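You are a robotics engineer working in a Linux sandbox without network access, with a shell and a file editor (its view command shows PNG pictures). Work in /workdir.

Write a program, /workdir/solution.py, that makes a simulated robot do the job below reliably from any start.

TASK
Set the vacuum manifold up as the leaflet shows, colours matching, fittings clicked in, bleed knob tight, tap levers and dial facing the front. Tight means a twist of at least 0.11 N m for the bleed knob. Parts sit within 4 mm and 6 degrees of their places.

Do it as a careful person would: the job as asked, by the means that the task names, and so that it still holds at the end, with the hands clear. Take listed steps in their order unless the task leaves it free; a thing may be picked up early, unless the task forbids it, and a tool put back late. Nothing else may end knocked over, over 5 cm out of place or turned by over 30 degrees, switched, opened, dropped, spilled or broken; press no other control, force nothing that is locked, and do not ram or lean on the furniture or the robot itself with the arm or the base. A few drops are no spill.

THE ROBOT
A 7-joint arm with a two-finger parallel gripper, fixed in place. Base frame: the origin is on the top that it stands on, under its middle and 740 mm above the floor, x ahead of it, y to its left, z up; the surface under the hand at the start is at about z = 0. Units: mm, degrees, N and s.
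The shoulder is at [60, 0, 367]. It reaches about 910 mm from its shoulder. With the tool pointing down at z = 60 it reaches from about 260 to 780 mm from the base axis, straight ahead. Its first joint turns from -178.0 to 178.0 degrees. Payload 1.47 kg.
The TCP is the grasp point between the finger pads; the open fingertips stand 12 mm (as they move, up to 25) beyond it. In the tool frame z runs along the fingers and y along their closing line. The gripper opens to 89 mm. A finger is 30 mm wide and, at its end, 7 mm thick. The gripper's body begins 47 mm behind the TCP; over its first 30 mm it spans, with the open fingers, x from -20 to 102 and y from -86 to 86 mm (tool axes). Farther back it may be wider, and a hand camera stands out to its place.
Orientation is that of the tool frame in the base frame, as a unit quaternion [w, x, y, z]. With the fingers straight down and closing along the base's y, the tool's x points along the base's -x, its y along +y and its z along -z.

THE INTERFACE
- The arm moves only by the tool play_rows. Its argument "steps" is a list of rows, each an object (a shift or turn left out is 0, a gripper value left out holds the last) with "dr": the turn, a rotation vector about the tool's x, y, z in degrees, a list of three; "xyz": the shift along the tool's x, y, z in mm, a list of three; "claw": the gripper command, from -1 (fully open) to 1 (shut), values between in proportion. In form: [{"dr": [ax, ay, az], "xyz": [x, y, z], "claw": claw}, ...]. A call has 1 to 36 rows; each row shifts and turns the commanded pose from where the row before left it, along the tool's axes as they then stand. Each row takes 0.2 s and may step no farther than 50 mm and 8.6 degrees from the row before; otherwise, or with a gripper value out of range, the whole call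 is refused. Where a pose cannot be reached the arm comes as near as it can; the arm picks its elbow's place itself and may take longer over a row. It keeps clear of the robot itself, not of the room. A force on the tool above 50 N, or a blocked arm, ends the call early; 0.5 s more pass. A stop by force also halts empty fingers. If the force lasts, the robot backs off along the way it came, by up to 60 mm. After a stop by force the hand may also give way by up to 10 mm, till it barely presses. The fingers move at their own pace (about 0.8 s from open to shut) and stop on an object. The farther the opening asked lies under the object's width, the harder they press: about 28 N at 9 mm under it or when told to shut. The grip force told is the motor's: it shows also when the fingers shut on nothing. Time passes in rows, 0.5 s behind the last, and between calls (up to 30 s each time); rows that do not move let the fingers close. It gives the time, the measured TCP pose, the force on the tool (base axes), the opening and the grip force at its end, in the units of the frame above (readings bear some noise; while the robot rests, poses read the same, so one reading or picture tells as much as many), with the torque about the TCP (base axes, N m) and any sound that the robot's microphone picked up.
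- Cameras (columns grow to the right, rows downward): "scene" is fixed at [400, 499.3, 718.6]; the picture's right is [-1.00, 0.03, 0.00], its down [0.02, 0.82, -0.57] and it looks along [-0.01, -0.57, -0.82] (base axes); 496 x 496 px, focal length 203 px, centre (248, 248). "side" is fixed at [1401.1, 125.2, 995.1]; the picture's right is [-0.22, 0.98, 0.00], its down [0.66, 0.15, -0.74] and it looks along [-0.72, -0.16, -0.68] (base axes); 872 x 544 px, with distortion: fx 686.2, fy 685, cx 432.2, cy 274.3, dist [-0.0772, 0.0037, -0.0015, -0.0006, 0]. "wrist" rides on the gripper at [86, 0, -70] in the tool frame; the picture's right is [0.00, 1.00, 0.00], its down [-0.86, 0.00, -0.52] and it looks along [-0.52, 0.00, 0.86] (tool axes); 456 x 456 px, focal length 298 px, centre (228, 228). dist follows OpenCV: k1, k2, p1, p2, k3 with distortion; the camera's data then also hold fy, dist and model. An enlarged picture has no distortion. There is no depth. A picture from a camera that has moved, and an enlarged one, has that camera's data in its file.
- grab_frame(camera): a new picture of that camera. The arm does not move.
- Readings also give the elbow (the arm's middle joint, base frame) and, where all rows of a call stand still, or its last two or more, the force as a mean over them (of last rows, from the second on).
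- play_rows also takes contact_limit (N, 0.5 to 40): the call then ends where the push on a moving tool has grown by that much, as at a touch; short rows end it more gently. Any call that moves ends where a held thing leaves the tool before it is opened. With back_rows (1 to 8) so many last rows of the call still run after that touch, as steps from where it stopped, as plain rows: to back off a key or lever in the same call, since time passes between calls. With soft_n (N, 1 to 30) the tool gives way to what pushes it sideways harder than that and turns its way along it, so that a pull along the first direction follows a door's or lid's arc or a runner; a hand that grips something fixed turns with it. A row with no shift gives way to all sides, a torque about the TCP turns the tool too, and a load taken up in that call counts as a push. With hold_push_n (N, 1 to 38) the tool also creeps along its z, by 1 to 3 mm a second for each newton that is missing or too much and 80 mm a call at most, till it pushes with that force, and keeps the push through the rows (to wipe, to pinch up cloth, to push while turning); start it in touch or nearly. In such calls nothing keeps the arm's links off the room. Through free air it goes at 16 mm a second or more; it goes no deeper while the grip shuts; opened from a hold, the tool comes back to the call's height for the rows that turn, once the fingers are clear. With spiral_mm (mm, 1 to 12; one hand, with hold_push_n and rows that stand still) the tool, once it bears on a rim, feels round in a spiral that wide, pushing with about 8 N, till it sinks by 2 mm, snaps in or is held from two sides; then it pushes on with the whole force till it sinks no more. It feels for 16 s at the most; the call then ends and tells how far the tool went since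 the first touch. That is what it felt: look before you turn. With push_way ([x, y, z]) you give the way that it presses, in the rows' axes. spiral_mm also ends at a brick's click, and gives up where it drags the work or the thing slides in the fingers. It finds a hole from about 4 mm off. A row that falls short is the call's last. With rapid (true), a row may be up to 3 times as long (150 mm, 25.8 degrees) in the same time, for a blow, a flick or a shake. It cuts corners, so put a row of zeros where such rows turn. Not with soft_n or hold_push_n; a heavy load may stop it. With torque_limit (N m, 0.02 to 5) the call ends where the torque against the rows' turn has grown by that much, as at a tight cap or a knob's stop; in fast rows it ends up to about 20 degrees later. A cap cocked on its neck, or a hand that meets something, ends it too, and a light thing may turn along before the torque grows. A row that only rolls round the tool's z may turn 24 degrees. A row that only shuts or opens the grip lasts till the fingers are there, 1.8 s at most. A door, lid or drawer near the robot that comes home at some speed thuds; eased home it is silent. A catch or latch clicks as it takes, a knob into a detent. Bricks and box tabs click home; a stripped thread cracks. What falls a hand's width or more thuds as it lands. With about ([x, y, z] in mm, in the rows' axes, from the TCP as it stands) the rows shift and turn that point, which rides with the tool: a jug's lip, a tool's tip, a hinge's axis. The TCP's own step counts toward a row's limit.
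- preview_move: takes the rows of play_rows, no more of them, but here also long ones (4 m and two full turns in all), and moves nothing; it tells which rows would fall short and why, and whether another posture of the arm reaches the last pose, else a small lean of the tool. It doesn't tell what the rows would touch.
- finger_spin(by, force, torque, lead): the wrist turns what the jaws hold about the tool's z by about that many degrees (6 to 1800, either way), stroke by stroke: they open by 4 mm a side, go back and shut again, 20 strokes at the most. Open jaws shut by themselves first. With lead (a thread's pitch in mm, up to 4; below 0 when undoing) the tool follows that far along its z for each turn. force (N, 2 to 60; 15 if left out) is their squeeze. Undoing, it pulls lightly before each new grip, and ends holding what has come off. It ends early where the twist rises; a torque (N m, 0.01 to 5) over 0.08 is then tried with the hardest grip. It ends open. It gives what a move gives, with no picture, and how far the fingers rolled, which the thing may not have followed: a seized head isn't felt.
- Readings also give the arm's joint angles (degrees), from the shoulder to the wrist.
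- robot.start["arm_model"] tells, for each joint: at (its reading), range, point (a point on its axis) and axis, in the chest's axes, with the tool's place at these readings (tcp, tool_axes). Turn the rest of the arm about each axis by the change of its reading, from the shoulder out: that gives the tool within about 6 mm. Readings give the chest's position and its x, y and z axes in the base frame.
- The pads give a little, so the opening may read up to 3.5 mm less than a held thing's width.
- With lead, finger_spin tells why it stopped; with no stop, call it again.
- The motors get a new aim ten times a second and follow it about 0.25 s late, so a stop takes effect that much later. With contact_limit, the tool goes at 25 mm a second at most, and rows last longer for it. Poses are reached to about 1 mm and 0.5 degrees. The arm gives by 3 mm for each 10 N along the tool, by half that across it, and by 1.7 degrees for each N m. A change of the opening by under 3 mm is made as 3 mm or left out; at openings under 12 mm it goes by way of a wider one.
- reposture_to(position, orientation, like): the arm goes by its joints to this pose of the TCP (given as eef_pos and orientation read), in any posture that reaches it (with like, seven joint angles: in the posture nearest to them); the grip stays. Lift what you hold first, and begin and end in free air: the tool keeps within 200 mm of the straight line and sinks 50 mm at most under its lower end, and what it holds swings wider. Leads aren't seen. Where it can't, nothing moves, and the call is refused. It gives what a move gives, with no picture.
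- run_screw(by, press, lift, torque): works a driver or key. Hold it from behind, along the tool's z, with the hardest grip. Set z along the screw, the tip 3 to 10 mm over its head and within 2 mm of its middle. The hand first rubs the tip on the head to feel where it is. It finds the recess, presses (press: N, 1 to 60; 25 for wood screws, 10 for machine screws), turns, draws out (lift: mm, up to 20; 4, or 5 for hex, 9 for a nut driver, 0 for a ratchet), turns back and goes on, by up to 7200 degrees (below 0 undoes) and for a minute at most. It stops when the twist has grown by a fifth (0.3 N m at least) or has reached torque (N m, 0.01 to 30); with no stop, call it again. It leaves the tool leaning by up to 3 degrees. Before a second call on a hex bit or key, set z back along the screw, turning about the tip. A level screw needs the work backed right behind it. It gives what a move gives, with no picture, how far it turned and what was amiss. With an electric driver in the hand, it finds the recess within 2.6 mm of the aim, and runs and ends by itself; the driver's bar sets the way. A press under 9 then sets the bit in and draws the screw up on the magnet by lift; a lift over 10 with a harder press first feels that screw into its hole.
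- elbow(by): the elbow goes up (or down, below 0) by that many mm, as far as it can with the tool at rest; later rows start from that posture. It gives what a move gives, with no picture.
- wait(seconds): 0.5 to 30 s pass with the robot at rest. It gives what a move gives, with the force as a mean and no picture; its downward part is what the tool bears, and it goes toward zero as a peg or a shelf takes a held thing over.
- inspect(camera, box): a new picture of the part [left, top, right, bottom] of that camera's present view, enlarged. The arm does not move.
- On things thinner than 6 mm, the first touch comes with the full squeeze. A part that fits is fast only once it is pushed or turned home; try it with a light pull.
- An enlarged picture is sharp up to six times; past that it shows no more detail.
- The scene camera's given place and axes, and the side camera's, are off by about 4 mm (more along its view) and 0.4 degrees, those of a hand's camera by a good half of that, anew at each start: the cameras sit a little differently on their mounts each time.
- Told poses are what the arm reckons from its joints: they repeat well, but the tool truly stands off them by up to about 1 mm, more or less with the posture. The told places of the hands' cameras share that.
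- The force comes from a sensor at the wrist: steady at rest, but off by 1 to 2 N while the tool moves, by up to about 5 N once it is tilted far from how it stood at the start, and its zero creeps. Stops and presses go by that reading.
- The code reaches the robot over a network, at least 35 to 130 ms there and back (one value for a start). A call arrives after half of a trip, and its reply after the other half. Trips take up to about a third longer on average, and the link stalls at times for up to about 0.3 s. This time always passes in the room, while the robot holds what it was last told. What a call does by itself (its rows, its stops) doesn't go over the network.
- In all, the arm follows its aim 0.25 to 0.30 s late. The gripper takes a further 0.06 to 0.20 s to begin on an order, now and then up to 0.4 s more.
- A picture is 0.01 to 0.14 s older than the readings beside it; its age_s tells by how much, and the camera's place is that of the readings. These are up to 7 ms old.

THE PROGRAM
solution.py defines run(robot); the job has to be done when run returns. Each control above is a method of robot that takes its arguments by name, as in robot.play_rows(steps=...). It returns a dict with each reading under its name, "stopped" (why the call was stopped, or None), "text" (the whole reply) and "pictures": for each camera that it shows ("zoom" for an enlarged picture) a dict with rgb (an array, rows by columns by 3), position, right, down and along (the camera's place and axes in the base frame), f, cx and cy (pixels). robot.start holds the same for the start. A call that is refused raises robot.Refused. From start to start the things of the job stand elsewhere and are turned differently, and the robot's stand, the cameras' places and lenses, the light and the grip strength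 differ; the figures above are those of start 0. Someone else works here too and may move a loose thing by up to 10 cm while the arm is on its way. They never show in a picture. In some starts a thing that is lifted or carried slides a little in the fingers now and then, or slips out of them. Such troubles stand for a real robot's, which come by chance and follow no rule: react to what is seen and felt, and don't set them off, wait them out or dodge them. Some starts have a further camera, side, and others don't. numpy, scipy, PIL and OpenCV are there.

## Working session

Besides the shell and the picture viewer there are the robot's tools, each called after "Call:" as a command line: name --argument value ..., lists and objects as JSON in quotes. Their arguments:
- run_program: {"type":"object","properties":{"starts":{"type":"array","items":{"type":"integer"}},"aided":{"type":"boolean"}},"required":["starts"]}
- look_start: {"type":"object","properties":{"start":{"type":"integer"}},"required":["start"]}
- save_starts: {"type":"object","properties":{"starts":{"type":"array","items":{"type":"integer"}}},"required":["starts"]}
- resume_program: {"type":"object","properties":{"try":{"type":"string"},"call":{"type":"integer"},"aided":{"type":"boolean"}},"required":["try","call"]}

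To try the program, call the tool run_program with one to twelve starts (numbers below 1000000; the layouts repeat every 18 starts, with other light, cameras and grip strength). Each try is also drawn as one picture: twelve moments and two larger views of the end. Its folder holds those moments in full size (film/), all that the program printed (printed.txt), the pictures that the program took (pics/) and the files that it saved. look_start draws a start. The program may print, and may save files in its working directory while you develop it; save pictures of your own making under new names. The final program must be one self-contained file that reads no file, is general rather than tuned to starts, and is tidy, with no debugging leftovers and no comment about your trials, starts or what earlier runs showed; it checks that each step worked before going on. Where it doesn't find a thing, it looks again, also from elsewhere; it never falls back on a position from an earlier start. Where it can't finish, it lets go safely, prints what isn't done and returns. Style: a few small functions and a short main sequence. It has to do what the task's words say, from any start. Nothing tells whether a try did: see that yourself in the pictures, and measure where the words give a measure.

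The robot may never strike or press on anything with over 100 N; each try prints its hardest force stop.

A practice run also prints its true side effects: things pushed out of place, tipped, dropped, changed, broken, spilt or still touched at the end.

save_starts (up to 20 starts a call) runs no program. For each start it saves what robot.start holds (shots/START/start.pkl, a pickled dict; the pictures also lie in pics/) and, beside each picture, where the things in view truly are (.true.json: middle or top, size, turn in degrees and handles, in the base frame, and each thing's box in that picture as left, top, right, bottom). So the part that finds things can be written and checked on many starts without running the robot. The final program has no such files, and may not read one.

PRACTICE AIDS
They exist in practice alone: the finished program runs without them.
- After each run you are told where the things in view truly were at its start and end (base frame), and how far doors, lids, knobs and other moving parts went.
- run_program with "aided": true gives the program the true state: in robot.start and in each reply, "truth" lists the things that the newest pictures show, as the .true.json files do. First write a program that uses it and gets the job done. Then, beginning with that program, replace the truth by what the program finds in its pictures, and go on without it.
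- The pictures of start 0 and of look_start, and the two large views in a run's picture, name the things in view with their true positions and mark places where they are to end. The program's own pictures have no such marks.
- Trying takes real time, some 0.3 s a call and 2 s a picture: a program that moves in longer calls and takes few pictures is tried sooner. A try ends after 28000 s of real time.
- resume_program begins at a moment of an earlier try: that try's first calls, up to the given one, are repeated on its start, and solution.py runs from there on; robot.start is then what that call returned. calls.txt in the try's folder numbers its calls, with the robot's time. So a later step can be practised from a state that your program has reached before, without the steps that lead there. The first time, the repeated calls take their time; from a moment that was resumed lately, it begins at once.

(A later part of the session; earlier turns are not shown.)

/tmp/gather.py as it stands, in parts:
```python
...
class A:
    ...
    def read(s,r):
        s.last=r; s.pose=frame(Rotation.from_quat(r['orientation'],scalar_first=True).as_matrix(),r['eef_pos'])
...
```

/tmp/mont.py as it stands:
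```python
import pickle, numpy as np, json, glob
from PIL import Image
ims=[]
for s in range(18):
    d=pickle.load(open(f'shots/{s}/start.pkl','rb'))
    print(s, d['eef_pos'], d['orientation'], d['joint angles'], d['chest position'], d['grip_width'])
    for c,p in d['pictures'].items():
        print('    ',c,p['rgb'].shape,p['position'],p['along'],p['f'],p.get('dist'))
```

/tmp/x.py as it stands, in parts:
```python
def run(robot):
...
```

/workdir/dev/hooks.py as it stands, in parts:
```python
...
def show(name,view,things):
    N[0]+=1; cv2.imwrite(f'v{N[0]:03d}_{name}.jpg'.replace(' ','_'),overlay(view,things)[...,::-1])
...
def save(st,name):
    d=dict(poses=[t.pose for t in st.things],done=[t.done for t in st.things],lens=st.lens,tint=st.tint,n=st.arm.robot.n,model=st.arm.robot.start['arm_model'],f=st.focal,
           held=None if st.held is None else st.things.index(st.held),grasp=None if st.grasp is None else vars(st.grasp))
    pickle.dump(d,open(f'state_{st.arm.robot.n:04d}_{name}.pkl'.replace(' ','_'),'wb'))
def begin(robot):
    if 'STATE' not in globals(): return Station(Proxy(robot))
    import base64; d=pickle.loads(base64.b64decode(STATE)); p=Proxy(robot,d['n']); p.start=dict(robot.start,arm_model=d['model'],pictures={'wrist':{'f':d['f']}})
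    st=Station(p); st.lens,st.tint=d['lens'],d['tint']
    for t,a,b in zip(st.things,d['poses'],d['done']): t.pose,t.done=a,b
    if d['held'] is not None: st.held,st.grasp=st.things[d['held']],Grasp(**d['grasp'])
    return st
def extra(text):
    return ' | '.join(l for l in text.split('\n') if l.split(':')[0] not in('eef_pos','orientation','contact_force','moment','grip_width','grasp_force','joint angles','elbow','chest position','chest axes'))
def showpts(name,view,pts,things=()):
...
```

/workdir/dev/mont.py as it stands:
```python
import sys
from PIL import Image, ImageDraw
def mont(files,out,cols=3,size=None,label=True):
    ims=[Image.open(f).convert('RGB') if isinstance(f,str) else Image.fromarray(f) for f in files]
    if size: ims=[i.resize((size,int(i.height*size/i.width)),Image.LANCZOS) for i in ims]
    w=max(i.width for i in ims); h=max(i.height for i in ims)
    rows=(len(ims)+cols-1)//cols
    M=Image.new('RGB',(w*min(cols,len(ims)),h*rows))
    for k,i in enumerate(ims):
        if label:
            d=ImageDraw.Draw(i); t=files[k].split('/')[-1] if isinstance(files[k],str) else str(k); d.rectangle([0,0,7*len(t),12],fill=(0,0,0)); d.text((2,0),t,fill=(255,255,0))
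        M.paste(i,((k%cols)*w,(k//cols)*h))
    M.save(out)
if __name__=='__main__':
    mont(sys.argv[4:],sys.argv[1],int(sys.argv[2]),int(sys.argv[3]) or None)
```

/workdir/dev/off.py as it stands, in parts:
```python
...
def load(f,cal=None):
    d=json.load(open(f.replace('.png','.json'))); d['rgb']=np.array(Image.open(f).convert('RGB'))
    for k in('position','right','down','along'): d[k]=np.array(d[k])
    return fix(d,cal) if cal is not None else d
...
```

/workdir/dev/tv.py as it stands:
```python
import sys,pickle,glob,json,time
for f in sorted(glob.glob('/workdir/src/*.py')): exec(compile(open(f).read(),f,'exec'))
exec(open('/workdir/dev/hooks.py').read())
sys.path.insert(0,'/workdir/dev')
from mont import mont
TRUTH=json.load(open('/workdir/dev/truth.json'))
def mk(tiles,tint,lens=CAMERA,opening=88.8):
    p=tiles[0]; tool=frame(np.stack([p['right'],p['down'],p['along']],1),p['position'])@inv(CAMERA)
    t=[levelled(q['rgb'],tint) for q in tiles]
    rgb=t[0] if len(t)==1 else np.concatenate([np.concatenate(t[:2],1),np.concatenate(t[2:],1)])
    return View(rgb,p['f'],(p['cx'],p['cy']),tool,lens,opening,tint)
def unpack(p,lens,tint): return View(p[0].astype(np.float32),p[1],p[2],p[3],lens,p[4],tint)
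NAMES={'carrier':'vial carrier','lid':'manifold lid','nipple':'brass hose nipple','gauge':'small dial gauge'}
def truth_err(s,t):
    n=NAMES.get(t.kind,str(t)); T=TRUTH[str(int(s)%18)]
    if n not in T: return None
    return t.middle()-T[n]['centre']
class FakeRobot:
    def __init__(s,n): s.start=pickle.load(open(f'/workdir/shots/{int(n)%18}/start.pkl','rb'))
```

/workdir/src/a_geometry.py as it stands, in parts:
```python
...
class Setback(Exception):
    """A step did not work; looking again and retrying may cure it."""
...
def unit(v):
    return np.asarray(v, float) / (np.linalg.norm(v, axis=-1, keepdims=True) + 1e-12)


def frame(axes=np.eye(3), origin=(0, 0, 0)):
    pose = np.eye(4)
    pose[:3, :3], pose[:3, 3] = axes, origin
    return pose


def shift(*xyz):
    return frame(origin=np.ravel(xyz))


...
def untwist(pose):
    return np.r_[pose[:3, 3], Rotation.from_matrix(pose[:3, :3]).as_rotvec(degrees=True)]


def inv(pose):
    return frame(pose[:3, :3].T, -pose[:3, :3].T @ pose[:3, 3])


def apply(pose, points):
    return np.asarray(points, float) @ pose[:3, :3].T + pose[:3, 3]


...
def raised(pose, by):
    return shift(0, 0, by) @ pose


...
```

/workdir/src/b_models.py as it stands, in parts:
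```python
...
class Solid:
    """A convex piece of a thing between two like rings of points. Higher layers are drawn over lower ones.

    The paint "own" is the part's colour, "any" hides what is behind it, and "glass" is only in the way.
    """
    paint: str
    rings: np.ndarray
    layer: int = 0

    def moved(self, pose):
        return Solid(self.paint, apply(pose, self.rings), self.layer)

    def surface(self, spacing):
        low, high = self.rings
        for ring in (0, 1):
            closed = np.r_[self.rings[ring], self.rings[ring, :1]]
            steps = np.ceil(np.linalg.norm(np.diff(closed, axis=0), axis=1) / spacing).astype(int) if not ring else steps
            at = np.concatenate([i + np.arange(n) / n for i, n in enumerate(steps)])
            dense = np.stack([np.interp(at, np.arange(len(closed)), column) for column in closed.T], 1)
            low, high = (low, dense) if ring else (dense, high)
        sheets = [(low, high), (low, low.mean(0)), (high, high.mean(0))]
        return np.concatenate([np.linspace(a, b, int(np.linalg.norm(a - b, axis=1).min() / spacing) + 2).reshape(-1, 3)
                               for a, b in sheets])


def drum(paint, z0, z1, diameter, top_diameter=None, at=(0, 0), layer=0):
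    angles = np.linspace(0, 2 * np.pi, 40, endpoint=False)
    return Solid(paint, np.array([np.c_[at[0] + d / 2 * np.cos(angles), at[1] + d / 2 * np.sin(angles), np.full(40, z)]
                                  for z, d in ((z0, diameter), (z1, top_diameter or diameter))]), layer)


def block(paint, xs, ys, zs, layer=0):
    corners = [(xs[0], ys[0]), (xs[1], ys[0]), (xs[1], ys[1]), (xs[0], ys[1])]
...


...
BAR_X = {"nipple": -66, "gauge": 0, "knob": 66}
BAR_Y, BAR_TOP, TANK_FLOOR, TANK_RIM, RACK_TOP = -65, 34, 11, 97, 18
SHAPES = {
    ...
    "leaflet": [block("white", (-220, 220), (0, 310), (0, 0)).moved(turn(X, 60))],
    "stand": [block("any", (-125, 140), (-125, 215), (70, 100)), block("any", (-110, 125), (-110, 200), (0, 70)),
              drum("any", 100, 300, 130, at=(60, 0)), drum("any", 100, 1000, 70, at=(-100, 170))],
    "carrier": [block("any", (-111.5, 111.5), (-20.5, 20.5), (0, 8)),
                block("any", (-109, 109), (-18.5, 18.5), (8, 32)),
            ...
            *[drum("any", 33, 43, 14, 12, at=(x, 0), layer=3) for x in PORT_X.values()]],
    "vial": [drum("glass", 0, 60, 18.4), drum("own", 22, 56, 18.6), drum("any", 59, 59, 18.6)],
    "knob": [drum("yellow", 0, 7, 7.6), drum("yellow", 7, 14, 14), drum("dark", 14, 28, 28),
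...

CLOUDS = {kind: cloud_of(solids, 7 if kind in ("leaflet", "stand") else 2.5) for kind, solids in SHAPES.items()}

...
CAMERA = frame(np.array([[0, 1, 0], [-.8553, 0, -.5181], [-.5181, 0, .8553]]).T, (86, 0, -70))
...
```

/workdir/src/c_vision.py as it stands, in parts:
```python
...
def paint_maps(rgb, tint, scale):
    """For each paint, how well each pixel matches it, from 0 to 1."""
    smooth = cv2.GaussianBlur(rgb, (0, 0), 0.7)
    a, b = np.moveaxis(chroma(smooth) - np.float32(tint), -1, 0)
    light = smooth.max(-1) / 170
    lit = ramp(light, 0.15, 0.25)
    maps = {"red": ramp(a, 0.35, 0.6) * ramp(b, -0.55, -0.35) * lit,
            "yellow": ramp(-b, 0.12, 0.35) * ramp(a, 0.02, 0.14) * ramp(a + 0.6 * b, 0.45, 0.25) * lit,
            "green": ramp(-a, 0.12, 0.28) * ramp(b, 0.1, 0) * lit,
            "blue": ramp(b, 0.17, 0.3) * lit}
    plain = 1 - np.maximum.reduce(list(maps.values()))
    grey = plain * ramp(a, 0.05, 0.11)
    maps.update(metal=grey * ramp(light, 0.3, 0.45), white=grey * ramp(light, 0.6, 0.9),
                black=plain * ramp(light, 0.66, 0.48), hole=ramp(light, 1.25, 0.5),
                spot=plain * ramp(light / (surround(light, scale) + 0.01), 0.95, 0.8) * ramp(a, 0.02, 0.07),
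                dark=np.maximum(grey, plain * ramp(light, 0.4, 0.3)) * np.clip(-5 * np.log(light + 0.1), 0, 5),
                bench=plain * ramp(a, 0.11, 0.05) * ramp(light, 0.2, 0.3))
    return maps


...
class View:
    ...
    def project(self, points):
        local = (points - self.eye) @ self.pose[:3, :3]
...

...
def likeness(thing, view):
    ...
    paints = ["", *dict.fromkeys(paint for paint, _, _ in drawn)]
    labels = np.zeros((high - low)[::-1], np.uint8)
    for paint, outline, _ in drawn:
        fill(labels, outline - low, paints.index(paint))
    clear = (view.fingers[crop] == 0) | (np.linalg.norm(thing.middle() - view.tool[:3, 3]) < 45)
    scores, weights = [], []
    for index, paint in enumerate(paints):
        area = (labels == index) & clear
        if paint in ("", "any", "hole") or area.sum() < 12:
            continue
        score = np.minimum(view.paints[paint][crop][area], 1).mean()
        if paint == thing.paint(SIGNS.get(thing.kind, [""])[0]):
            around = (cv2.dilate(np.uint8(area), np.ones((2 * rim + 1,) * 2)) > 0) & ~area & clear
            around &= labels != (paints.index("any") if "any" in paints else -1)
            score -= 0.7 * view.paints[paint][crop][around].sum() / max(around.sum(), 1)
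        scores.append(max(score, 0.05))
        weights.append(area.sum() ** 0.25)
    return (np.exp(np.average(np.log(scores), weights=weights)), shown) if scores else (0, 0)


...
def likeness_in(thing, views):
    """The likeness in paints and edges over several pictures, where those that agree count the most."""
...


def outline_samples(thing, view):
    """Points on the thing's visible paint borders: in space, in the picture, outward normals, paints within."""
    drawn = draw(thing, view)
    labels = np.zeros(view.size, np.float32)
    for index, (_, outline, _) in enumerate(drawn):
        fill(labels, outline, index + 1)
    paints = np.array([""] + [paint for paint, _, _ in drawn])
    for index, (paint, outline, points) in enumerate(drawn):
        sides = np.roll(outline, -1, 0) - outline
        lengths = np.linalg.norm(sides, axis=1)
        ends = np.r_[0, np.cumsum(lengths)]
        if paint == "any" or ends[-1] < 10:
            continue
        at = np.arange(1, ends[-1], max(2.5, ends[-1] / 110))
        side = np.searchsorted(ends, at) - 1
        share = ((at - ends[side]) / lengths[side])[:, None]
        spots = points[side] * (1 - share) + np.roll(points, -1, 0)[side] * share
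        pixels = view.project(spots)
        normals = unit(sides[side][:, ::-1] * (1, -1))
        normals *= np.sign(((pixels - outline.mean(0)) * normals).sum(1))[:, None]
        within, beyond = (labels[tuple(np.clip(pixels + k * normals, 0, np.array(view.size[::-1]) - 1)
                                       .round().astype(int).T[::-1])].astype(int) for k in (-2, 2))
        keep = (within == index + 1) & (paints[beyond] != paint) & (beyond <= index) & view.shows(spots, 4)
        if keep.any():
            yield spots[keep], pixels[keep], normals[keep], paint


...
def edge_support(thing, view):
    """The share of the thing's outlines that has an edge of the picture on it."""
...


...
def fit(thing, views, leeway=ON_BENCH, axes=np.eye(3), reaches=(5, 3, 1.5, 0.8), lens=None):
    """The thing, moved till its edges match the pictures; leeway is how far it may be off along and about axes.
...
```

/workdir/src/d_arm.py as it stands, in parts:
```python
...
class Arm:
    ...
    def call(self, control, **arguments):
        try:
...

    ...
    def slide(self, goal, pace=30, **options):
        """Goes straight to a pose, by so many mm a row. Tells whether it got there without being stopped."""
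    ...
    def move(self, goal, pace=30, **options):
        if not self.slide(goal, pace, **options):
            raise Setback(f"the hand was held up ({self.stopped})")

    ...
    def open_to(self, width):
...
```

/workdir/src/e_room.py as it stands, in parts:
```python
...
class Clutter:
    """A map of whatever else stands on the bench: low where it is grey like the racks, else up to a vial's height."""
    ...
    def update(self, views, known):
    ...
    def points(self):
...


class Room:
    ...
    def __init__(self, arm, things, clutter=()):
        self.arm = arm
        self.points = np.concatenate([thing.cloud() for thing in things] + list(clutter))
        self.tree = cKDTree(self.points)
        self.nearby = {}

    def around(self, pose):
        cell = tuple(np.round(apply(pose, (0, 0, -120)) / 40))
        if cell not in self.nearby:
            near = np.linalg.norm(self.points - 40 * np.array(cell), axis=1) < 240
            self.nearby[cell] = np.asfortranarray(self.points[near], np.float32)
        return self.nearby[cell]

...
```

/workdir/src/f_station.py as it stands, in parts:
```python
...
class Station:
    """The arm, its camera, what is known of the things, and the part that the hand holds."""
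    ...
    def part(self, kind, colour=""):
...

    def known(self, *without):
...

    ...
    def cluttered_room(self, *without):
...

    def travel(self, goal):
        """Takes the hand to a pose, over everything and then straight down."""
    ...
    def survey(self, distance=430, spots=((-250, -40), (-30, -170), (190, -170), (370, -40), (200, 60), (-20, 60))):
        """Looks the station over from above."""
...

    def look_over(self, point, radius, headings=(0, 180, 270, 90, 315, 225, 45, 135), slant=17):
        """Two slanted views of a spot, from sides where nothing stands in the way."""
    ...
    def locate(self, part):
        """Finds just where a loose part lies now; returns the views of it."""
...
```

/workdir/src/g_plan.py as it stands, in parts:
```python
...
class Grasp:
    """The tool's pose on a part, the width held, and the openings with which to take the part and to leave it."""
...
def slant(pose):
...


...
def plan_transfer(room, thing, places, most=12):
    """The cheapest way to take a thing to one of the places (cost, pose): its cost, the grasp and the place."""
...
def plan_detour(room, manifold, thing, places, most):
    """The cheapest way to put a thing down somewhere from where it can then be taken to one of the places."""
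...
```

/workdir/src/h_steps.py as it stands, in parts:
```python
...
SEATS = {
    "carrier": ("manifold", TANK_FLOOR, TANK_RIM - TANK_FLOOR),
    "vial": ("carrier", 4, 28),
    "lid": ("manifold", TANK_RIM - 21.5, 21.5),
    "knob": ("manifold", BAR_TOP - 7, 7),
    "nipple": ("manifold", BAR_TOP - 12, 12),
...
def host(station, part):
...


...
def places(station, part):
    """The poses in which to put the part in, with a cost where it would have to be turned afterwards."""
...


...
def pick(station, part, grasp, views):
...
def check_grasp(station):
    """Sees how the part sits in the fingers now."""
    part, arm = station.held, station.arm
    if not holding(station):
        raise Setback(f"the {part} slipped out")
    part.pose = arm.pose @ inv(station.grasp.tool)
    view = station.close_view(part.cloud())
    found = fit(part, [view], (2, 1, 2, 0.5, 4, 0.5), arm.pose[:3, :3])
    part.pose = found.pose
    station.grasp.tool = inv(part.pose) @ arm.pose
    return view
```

Call:
resume_program --try "010_start0" --call 163

```text
start 0: the program ran to its end; ended at 241 s after 63 calls; force stops 0; side effects: none; picture: runs/011_start0/film.png
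truly, at the start (base frame, mm): vial carrier middle [770.0, -81.0, 38.0], turned -94.0 degrees; manifold lid middle [678.0, -222.0, 22.0], turned -88.0 degrees; red vial middle [441.0, -41.0, 30.0], turned -175.0 degrees; yellow vial middle [477.0, 23.0, 30.0], turned -148.0 degrees; green vial middle [98.0, -160.0, 30.0], turned 165.0 degrees; blue vial middle [317.0, -25.0, 30.0], turned -172.0 degrees; red tap middle [263.0, -267.0, 28.0], turned 180.0 degrees; red cartridge middle [378.0, -349.0, 9.0], turned 39.0 degrees; yellow tap middle [263.0, -215.0, 28.0], turned 180.0 degrees; yellow cartridge middle [191.0, -353.0, 9.0], turned 19.0 degrees; green tap middle [263.0, -163.0, 28.0], turned 180.0 degrees; green cartridge middle [134.0, -255.0, 9.0], turned -128.0 degrees; blue tap middle [264.0, -111.0, 28.0], turned 180.0 degrees; blue cartridge middle [197.0, -53.0, 9.0], turned 124.0 degrees; brass hose nipple middle [481.0, -308.0, 8.0], turned 115.0 degrees; small dial gauge middle [347.0, 54.0, 11.0], turned 104.0 degrees
truly, at the end (base frame, mm): vial carrier middle [500.0, -233.0, 55.0], turned 0.0 degrees; manifold lid middle [678.0, -222.0, 22.0], turned -88.0 degrees; red vial middle [581.0, -231.0, 53.0], turned -159.0 degrees; yellow vial middle [535.0, -236.0, 76.0], turned 26.0 degrees; green vial middle [98.0, -160.0, 30.0], turned 165.0 degrees; blue vial middle [317.0, -25.0, 30.0], turned -172.0 degrees; red tap middle [263.0, -267.0, 28.0], turned 180.0 degrees; red cartridge middle [378.0, -349.0, 9.0], turned 39.0 degrees; yellow tap middle [263.0, -215.0, 28.0], turned 180.0 degrees; yellow cartridge middle [191.0, -353.0, 9.0], turned 19.0 degrees; green tap middle [263.0, -163.0, 28.0], turned 180.0 degrees; green cartridge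 middle [134.0, -255.0, 9.0], turned -128.0 degrees; blue tap middle [264.0, -111.0, 28.0], turned 180.0 degrees; blue cartridge middle [197.0, -53.0, 9.0], turned 124.0 degrees; brass hose nipple middle [481.0, -308.0, 8.0], turned 115.0 degrees; small dial gauge middle [347.0, 54.0, 11.0], turned 104.0 degrees
[ 101.1  -163.    123.5  -150.63   64.22   40.33] [-64.5  -6.9  -0.8 165.1 -12.5  50.9  -8.6] 32.4
would fall short: row 1 (row 1: the arm would meet the robot's body; short by 39.0 mm and 0.0 degrees; another posture of the arm reaches the last pose)
t: 231.3 | out of reach, approached as far as the arm can: row 1 (row 1: the arm would meet the robot's body; short by 24.0 mm and 0.0 degrees) | joints allow a turn about the tool's z of: [0.0, -40.0] [ 101.2  -162.9   117.2  -150.63   64.22   40.33]
south 0 0 50.0 55.0 my gap 30 would fall short: row 2 (row 2: the arm would meet the robot's body; short by 85.0 mm and 0.0 degrees; another posture of the arm 
south 0 30 30.0 35.0 my gap 18 would fall short: row 2 (row 2: the arm would meet the robot's body; short by 53.0 mm and 0.0 degrees; another posture of the arm 
south 90 0 55.0 60.0 my gap -3 would fall short: row 2 (row 2: the arm would meet the robot's body; short by 5.0 mm and 0.0 degrees; no clear posture reaches the
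south 90 30 40.0 45.0 my gap 11 would fall short: row 2 (row 2: the arm would meet the robot's body; short by 38.0 mm and 0.0 degrees; another posture of the arm 
south 180 0 50.0 55.0 my gap 17 would fall short: row 2 (row 2: the arm would meet the robot's body; short by 74.0 mm and 0.0 degrees; another posture of the arm 
south 180 30 35.0 40.0 my gap 18 would fall short: row 2 (row 2: the arm would meet the robot's body; short by 49.0 mm and 0.0 degrees; another posture of the arm 
east 0 0 80.0 85.0 my gap 45 would fall short: row 2 (row 2: joint 4 at its end (1 is at the shoulder); short by 65.0 mm and 0.0 degrees; another posture of th
east 0 30 20.0 25.0 my gap 9 would fall short: row 2 (row 2: the arm would meet the robot's body; short by 54.0 mm and 0.0 degrees; another posture of the arm 
east 90 0 80.0 85.0 my gap 19 would fall short: row 2 (row 2: joint 4 at its end (1 is at the shoulder); short by 65.0 mm and 0.0 degrees; another posture of th
east 90 30 30.0 35.0 my gap 2 would fall short: row 2 (row 2: the arm would meet the robot's body; short by 49.0 mm and 0.0 degrees; no clear posture reaches th
east 180 0 115.0 120.0 my gap 30 would fall short: row 2 (row 2: joint 4, 7 at its end (1 is at the shoulder); short by 65.0 mm and 0.0 degrees; another posture of
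east 180 30 50.0 55.0 my gap 15 would fall short: row 2 (row 2: the arm would meet the robot's body; short by 37.0 mm and 0.0 degrees; another posture of the arm
```

```bash
cd /workdir && ls runs/010_start0/pics | grep png | tr '\n' ' '; grep -n inspect runs/010_start0/calls.txt | awk '{printf "%s ",$1}' | sed 's/[0-9]*://g'; cat >> dev/tv.py <<'E'
def pic(run,name,lens=CAMERA,tint=np.array([-.11,-.08]),opening=88):
    from PIL import Image
    d=json.load(open(f'/workdir/runs/{run}/pics/{name}.json')); d['rgb']=np.array(Image.open(f'/workdir/runs/{run}/pics/{name}.png').convert('RGB'))
    return mk([d],tint,lens,opening)
def state(run,pat):
    d=pickle.load(open(sorted(glob.glob(f'/workdir/runs/{run}/state_*{pat}*.pkl'))[0],'rb')); s=Station(FakeRobot(run.split('start')[1])); s.lens,s.tint=d['lens'],d['tint']
    for t,a,b in zip(s.things,d['poses'],d['done']): t.pose,t.done=a,b
    if d['held'] is not None: s.held,s.grasp=s.things[d['held']],Grasp(**d['grasp'])
    s.n=d['n']; return s
def rectify(view,T,xr,yr,k=8,grid=5):
    "picture on the x-y plane of frame T"
    xs=np.arange(xr[0],xr[1],1/k);ys=np.arange(yr[1],yr[0],-1/k)
    P=apply(T,np.stack(np.meshgrid(xs,ys,0),-1)[:,:,0]); uv=np.float32(view.project(P))
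    im=cv2.remap(np.uint8(np.clip(view.rgb,0,255)),uv[...,0],uv[...,1],cv2.INTER_CUBIC); ov=im.copy()
    for x in range(int(np.ceil(xr[0]/grid))*grid,int(xr[1])+1,grid): u=int(round((x-xr[0])*k)); cv2.line(ov,(u,0),(u,im.shape[0]),(255,0,255),1)
    for y in range(int(np.ceil(yr[0]/grid))*grid,int(yr[1])+1,grid): v=int(round((yr[1]-y)*k)); cv2.line(ov,(0,v),(im.shape[1],v),(255,0,255),1)
    im=cv2.addWeighted(im,.65,ov,.35,0)
    for x in range(int(np.ceil(xr[0]/grid/2))*grid*2,int(xr[1])+1,2*grid): cv2.putText(im,str(x),(int((x-xr[0])*k)+2,im.shape[0]-4),0,.4,(255,0,255),1)
    for y in range(int(np.ceil(yr[0]/grid/2))*grid*2,int(yr[1])+1,2*grid): cv2.putText(im,str(y),(2,int((yr[1]-y)*k)-2),0,.4,(255,0,255),1)
    return im
E
```

```text
000_scene.png 000_side.png 000_wrist.png 006_zoom.png 007_zoom.png 008_zoom.png 009_zoom.png 011_zoom.png 017_zoom.png 020_zoom.png 027_zoom.png 031_zoom.png 036_zoom.png 037_zoom.png 038_zoom.png 039_zoom.png 044_zoom.png 045_zoom.png 046_zoom.png 047_zoom.png 049_zoom.png 050_zoom.png 051_zoom.png 052_zoom.png 056_zoom.png 057_zoom.png 058_zoom.png 059_zoom.png 061_zoom.png 062_zoom.png 063_zoom.png 064_zoom.png 067_zoom.png 068_zoom.png 069_zoom.png 070_zoom.png 073_zoom.png 078_zoom.png 081_zoom.png 093_zoom.png 103_zoom.png 105_zoom.png 108_zoom.png 113_zoom.png 120_zoom.png 130_zoom.png 144_zoom.png 148_zoom.png 154_zoom.png 168_zoom.png 179_zoom.png 182_zoom.png 189_zoom.png 5 6 7 8 10 15 17 23 26 30 31 32 33 37 38 39 40 42 43 44 45 48 49 50 51 53 54 55 56 58 59 60 61 63 67 70 80 88 90 93 97 103 111 123 127 132 144 154 157 163 
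```

```bash
cd /workdir && cat > /tmp/t4.py <<'E'
exec(open('/workdir/dev/tv.py').read())
s=state('010_start0','red_vial_over'); R='010_start0'; ims=[]
t=s.part('vial','red'); p0=state(R,'red_vial.').part('vial','red').pose
v=pic(R,'120_zoom',s.lens); d=unit((v.eye-p0[:3,3])*(1,1,0))
ims.append(rectify(v,frame(np.c_[np.cross(Z,d),Z,d],np.array([441,-41,0])+9.3*d),(-25,25),(-8,70)))
v=pic(R,'130_zoom',s.lens); T=v.tool; d=T[:3,0]
ims.append(rectify(v,frame(np.c_[np.cross(Z,d),Z,d],apply(T,(9.3,0,24.2+41))),(-25,25),(-8,70)))
for n in ('179_zoom','182_zoom'):
    v=pic(R,n,s.lens); ims.append(rectify(v,shift(0,0,100),(60,180),(-190,-60),4,5))
mont(ims,'/tmp/m.png',4)
E
python3 /tmp/t4.py
```

```text
Traceback (most recent call last):
  File "/tmp/t4.py", line 3, in <module>
    t=s.part('vial','red'); p0=state(R,'red_vial.').part('vial','red').pose
                               ~~~~~^^^^^^^^^^^^^^^
  File "<string>", line 25, in state
IndexError: list index out of range
```

View /tmp/m.png

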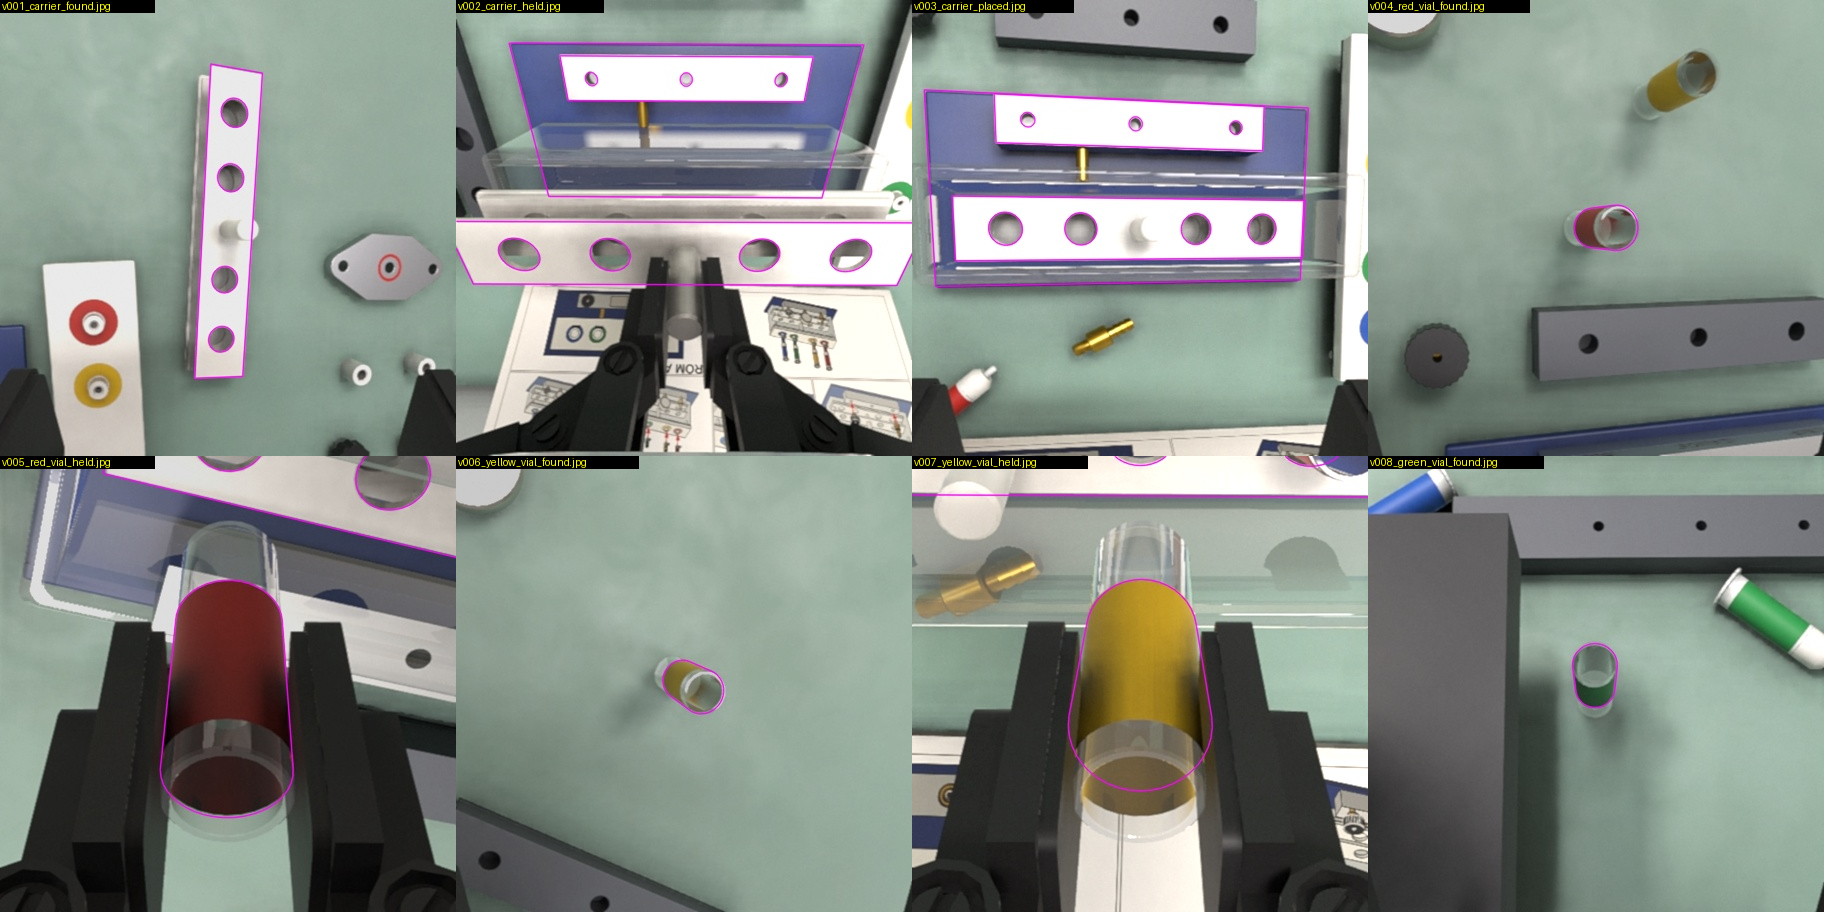

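```bash
cd /workdir && rm /tmp/m.png; sed -i "s/state(R,'red_vial.')/state(R,'0090')/" /tmp/t4.py; python3 /tmp/t4.py
```

```text
(no output)
```

View /tmp/m.png

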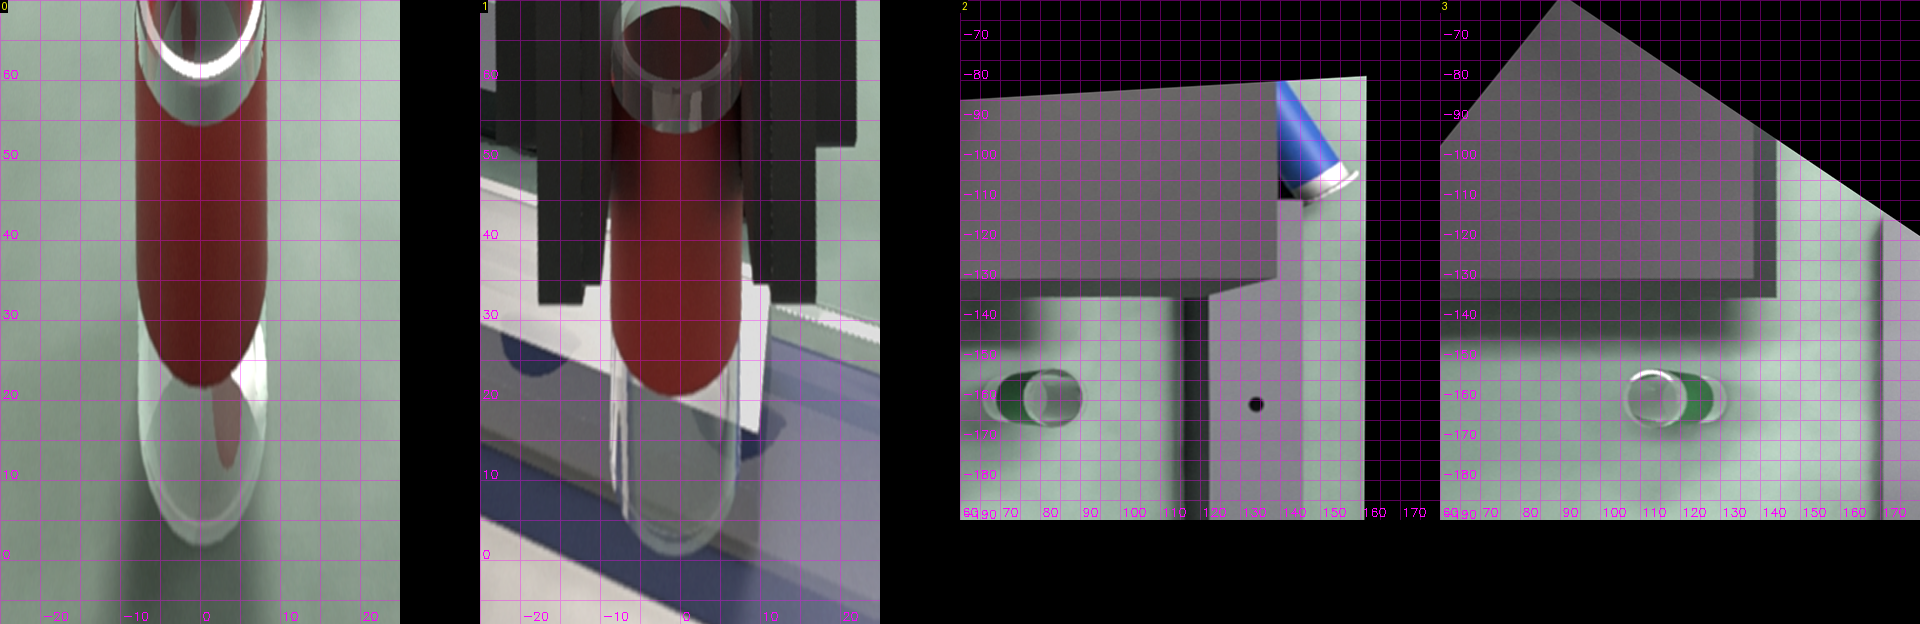

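```bash
cd /workdir && python3 - <<'E'
s=open('src/b_models.py').read()
s=s.replace('-65, 34, 11, 97, 18','-65, 34, 17, 97, 18')
s=s.replace('''[drum("glass", 0, 60, 18.4), drum("own", 22, 56, 18.6), drum("any", 59, 59, 18.6)]''','''[drum("glass", 0, 60, 18.2), drum("own", 21.6, 54.3, 18.3), drum("clear", 54.3, 60, 18.3)]''')
s=s.replace('''[block("any", (-125, 140), (-125, 215), (70, 100)), block("any", (-110, 125), (-110, 200), (0, 70)),''','''[block("any", (-130, 139), (-130, 215), (68, 100)), block("any", (-100, 100), (-100, 185), (0, 68)),''')
s=s.replace('''    "carrier": [block("any", (-111.5''','''    "keep-out": [block("any", (-145, 154), (-145, 230), (85, 115)), drum("any", 115, 300, 170, at=(60, 0))],
    "carrier": [block("any", (-111.5''')
s=s.replace('''7 if kind in ("leaflet", "stand") else 2.5''','''5 if kind in ("leaflet", "stand", "keep-out") else 2.5''')
s=s.replace('''    The paint "own" is the part's colour, "any" hides what is behind it, and "glass" is only in the way.''','''    The paint "own" is the part's colour, "any" and "clear" hide what is behind them, and "glass" is only in the way.''')
open('src/b_models.py','w').write(s)
s=open('src/c_vision.py').read()
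s=s.replace('''                bench=plain''','''                clear=plain, bench=plain''')
s=s.replace('''paint in ("", "any", "hole") or''','''paint in ("", "any", "clear", "hole") or''')
s=s.replace('''            around &= labels != (paints.index("any") if "any" in paints else -1)
''','''            around &= ~np.isin(paints, ("any", "clear"))[labels]
''')
s=s.replace('''        if keep.any():''','''        keep &= (paint != "clear") | (beyond > 0)
        if keep.any():''')
open('src/c_vision.py','w').write(s)
s=open('src/e_room.py').read()
s=s.replace('''            near = np.linalg.norm(self.points - 40 * np.array(cell), axis=1) < 240
            self.nearby[cell] = np.asfortranarray(self.points[near], np.float32)''','''            near = np.linalg.norm(self.barred - 40 * np.array(cell), axis=1) < 240
            self.nearby[cell] = np.asfortranarray(self.barred[near], np.float32)''')
s=s.replace('''        self.tree = cKDTree(self.points)
''','''        self.barred = np.r_[self.points, CLOUDS["keep-out"]]
        self.tree = cKDTree(self.points)
''')
open('src/e_room.py','w').write(s)
s=open('src/h_steps.py').read()
s=s.replace('"vial": ("carrier", 4, 28)','"vial": ("carrier", 6, 26)')
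s=s.replace('''    found = fit(part, [view], (2, 1, 2, 0.5, 4, 0.5), arm.pose[:3, :3])
    part.pose = found.pose
''','''    firm = fit(part, [view], (0.3, 0.5, 0.3, 0.1, 0.1, 0.1), arm.pose[:3, :3], (2, 1, 0.8))
    slid = fit(part, [view], (3, 0.5, 3, 0.3, 4, 0.3), arm.pose[:3, :3])
    for name, f in (('firm', firm), ('slid', slid)): print('     ', name, untwist(inv(part.pose) @ f.pose), 'support %.2f' % edge_support(f, view))
    part.pose = firm.pose
''')
open('src/h_steps.py','w').write(s)
s=open('src/d_arm.py').read()
s+='''
    def press(self, force, rows=5, **options):
        """Presses straight down with a force, giving way sideways."""
        self.call("play_rows", steps=[{}] * rows, hold_push_n=force, push_way=(-self.pose[2, :3]).tolist(), **options)
'''
s=s.replace('''raise Setback(f"the hand was held up ({self.stopped})")''','''raise Setback(f"the hand was held up ({self.stopped or 'out of reach'})")''')
open('src/d_arm.py','w').write(s)
s=open('dev/hooks.py').read()
s=s.replace("'chest axes'))","'chest axes','joints allow a turn about the tool\\'s z of'))")
s+='''
def left(st,place): return (inv(place)@st.arm.pose@inv(st.grasp.tool))[:3,3]
def report(st,place,tag): print('   ',tag,left(st,place),'F',st.arm.force,'w',st.arm.width,extra(st.arm.text).replace('the force on the tool changed by as much as was asked; the commanded pose now lies on the row\\'s line, as far along as the tool got','touch')[:260])
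def carry(st,part,place):
    arm=st.arm; sunk=SEATS[part.kind][2]
    st.travel(raised(place@st.grasp.tool,max(sunk+20,107-place[2,3]) if part.kind in('vial','carrier') else sunk+20))
    v=check_grasp(st); show(f'{part} held',v,[part,host(st,part)])
    arm.move(raised(place@st.grasp.tool,sunk+4))
def release(st,part):
    arm=st.arm; part.pose=arm.pose@inv(st.grasp.tool); arm.open_to(st.grasp.leave); st.held=None
    arm.move(raised(arm.pose,20),7); arm.move(raised(arm.pose,60))
def fetch(st,part):
    for k in range(3):
        views=st.locate(part); room=st.cluttered_room(part)
        c,g,place=plan_transfer(room,part,places(st,part))
        if g and c<5+5*(part.kind in('gauge','tap')): break
        c,g,place=plan_detour(room,st.manifold,part,places(st,part),16); print('  detour',part,round(c,1))
        pick(st,part,g,views); st.travel(raised(place@g.tool,40)); check_grasp(st); st.arm.move(raised(place@g.tool,8)); st.arm.slide(raised(place@g.tool,-1),3,contact_limit=3); report(st,place,'aside'); release(st,part)
    print(part,'cost %.1f slants %.0f %.0f'%(c,slant(part.pose@g.tool),slant(place@g.tool)))
    pick(st,part,g,views); carry(st,part,place); save(st,f'{part} over'); return place
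'''
open('dev/hooks.py','w').write(s)
E
cat > /tmp/x.py <<'E'
def run(robot):
    st=begin(robot); arm=st.arm; st.clutter=Clutter(st.manifold.pose)
    st.clutter.update(st.survey(430,((-30,-170),(190,-170))),st.known())
    for part in st.parts[1:6]:
        save(st,str(part)); place=fetch(st,part)
        arm.slide(raised(place@st.grasp.tool,-3),4,contact_limit=5); report(st,place,'down')
        if left(st,place)[2]>SEATS[part.kind][2]-2:
            arm.press(8,spiral_mm=3); report(st,place,'spiral')
        elif left(st,place)[2]>1.5:
            arm.press(6,10,soft_n=2); report(st,place,'soft')
        release(st,part); part.done=True
        if part.kind in('lid',) or part.colour=='blue':
            arm.open_to(88)
            views=st.look_over(apply(part.pose,(0,0,33)),140,(0,180),10)
            f=fit(part,views,(5,5,4,.5,.5,2)); print('    seen',untwist(inv(st.manifold.pose)@f.pose),likeness_in(f,views)); part.pose=f.pose
            show(f'{part} placed',views[0],st.parts[:6])
    save(st,'knob')
E
dev/state.sh runs/010_start0/state_0090_red_vial.pkl; dev/build.sh dev/hooks.py /tmp/state.py /tmp/x.py
```

```text
runs/010_start0/state_0090_red_vial.pkl
1260 solution.py
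```

Call:
resume_program --try "010_start0" --call 90

```text
start 0: the program ran to its end; ended at 425 s after 196 calls; force stops 0; side effects: none; picture: runs/012_start0/film.png
truly, at the start (base frame, mm): vial carrier middle [770.0, -81.0, 38.0], turned -94.0 degrees; manifold lid middle [678.0, -222.0, 22.0], turned -88.0 degrees; red vial middle [441.0, -41.0, 30.0], turned -175.0 degrees; yellow vial middle [477.0, 23.0, 30.0], turned -148.0 degrees; green vial middle [98.0, -160.0, 30.0], turned 165.0 degrees; blue vial middle [317.0, -25.0, 30.0], turned -172.0 degrees; red tap middle [263.0, -267.0, 28.0], turned 180.0 degrees; red cartridge middle [378.0, -349.0, 9.0], turned 39.0 degrees; yellow tap middle [263.0, -215.0, 28.0], turned 180.0 degrees; yellow cartridge middle [191.0, -353.0, 9.0], turned 19.0 degrees; green tap middle [263.0, -163.0, 28.0], turned 180.0 degrees; green cartridge middle [134.0, -255.0, 9.0], turned -128.0 degrees; blue tap middle [264.0, -111.0, 28.0], turned 180.0 degrees; blue cartridge middle [197.0, -53.0, 9.0], turned 124.0 degrees; brass hose nipple middle [481.0, -308.0, 8.0], turned 115.0 degrees; small dial gauge middle [347.0, 54.0, 11.0], turned 104.0 degrees
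truly, at the end (base frame, mm): vial carrier middle [500.0, -233.0, 55.0], turned 0.0 degrees; manifold lid middle [500.0, -232.0, 99.0], turned 180.0 degrees; red vial middle [580.0, -233.0, 51.0], turned 73.0 degrees; yellow vial middle [536.0, -232.0, 51.0], turned 107.0 degrees; green vial middle [465.0, -232.0, 51.0], turned 155.0 degrees; blue vial middle [420.0, -233.0, 51.0], turned -127.0 degrees; red tap middle [263.0, -267.0, 28.0], turned 180.0 degrees; red cartridge middle [378.0, -349.0, 9.0], turned 39.0 degrees; yellow tap middle [263.0, -215.0, 28.0], turned 180.0 degrees; yellow cartridge middle [191.0, -353.0, 9.0], turned 19.0 degrees; green tap middle [263.0, -163.0, 28.0], turned 180.0 degrees; green cartridge middle [134.0, -255.0, 9.0], turned -128.0 degrees; blue tap middle [264.0, -111.0, 28.0], turned 180.0 degrees; blue cartridge middle [197.0, -53.0, 9.0], turned 124.0 degrees; brass hose nipple middle [481.0, -308.0, 8.0], turned 115.0 degrees; small dial gauge middle [347.0, 54.0, 11.0], turned 104.0 degrees
red vial cost 0.0 slants 0 0
      firm [ 1.26 -0.09  0.22  0.04  0.13  0.  ] support 0.63
      slid [ 1.08 -0.24 -0.21  0.3   0.54  0.02] support 0.65
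    down [ 0.87  0.85 -1.04] F [0.1 0.2 0.1] w 18.0 t: 153.4 | stopped in row 9: touch
yellow vial cost 1.8 slants 0 0
      firm [-0.37  0.59 -0.36 -0.03  0.27 -0.  ] support 0.80
      slid [-0.67  0.45 -0.59 -0.09  0.87 -0.  ] support 0.81
    down [-1.09  0.15 22.15] F [0.1 0.3 0.6] w 18.4 t: 205.2 | stopped in row 4: touch
    soft [-0.6   0.29 22.05] F [-1.8  1.2  7.3] w 18.4 t: 207.9 | mean force: [-1.48, 1.23, 5.87]
  detour green vial 6.4
      firm [-0.01  0.03 -0.9  -0.    0.01  0.  ] support 0.60
      slid [ 0.06 -0.01 -0.93 -0.09 -0.16  0.  ] support 0.61
    aside [-0.32  0.83 -0.68] F [ 0.7  0.2 -1.6] w 18.4 t: 286.6
green vial cost 1.6 slants 0 0
      firm [ 0.72 -0.55 -0.01  0.04  0.06  0.  ] support 0.62
      slid [ 0.51 -1.08 -1.37  0.72  0.06  0.03] support 0.61
    down [-0.31  0.32 -1.73] F [-0.8  0.5  2.8] w 17.6 t: 324.1
blue vial cost 0.4 slants 8 8
      firm [-0.12  0.21  0.18 -0.03  0.15  0.  ] support 0.72
      slid [-0.16  0.11 -0.13  0.09  0.53  0.01] support 0.71
    down [ 0.33  0.38 -1.48] F [-0.1  0.2  0.1] w 18.4 t: 360.5 | stopped in row 9: touch
    seen [ 79.83   0.69  18.5   -0.25   0.15 135.72] 0.7130996485328913
lid cost 4.1 slants 0 0
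      firm [-0.17 -0.14  0.2  -0.01 -0.16 -0.23] support 0.86
      slid [ 0.2  -0.26  0.13  0.04 -0.42 -0.39] support 0.88
    down [ 0.98 -0.63  1.71] F [-0.1  0.3 -2.2] w 58.0 t: 407.4 | stopped in row 8: touch
    soft [-0.4  -0.23  1.14] F [-1.   1.4  3.4] w 58.0 t: 410.1 | mean force: [-0.25, 0.77, 3.59]
    seen [ 0.5  -0.5  76.33 -0.17  0.28 -0.48] 0.9596415308597066
```

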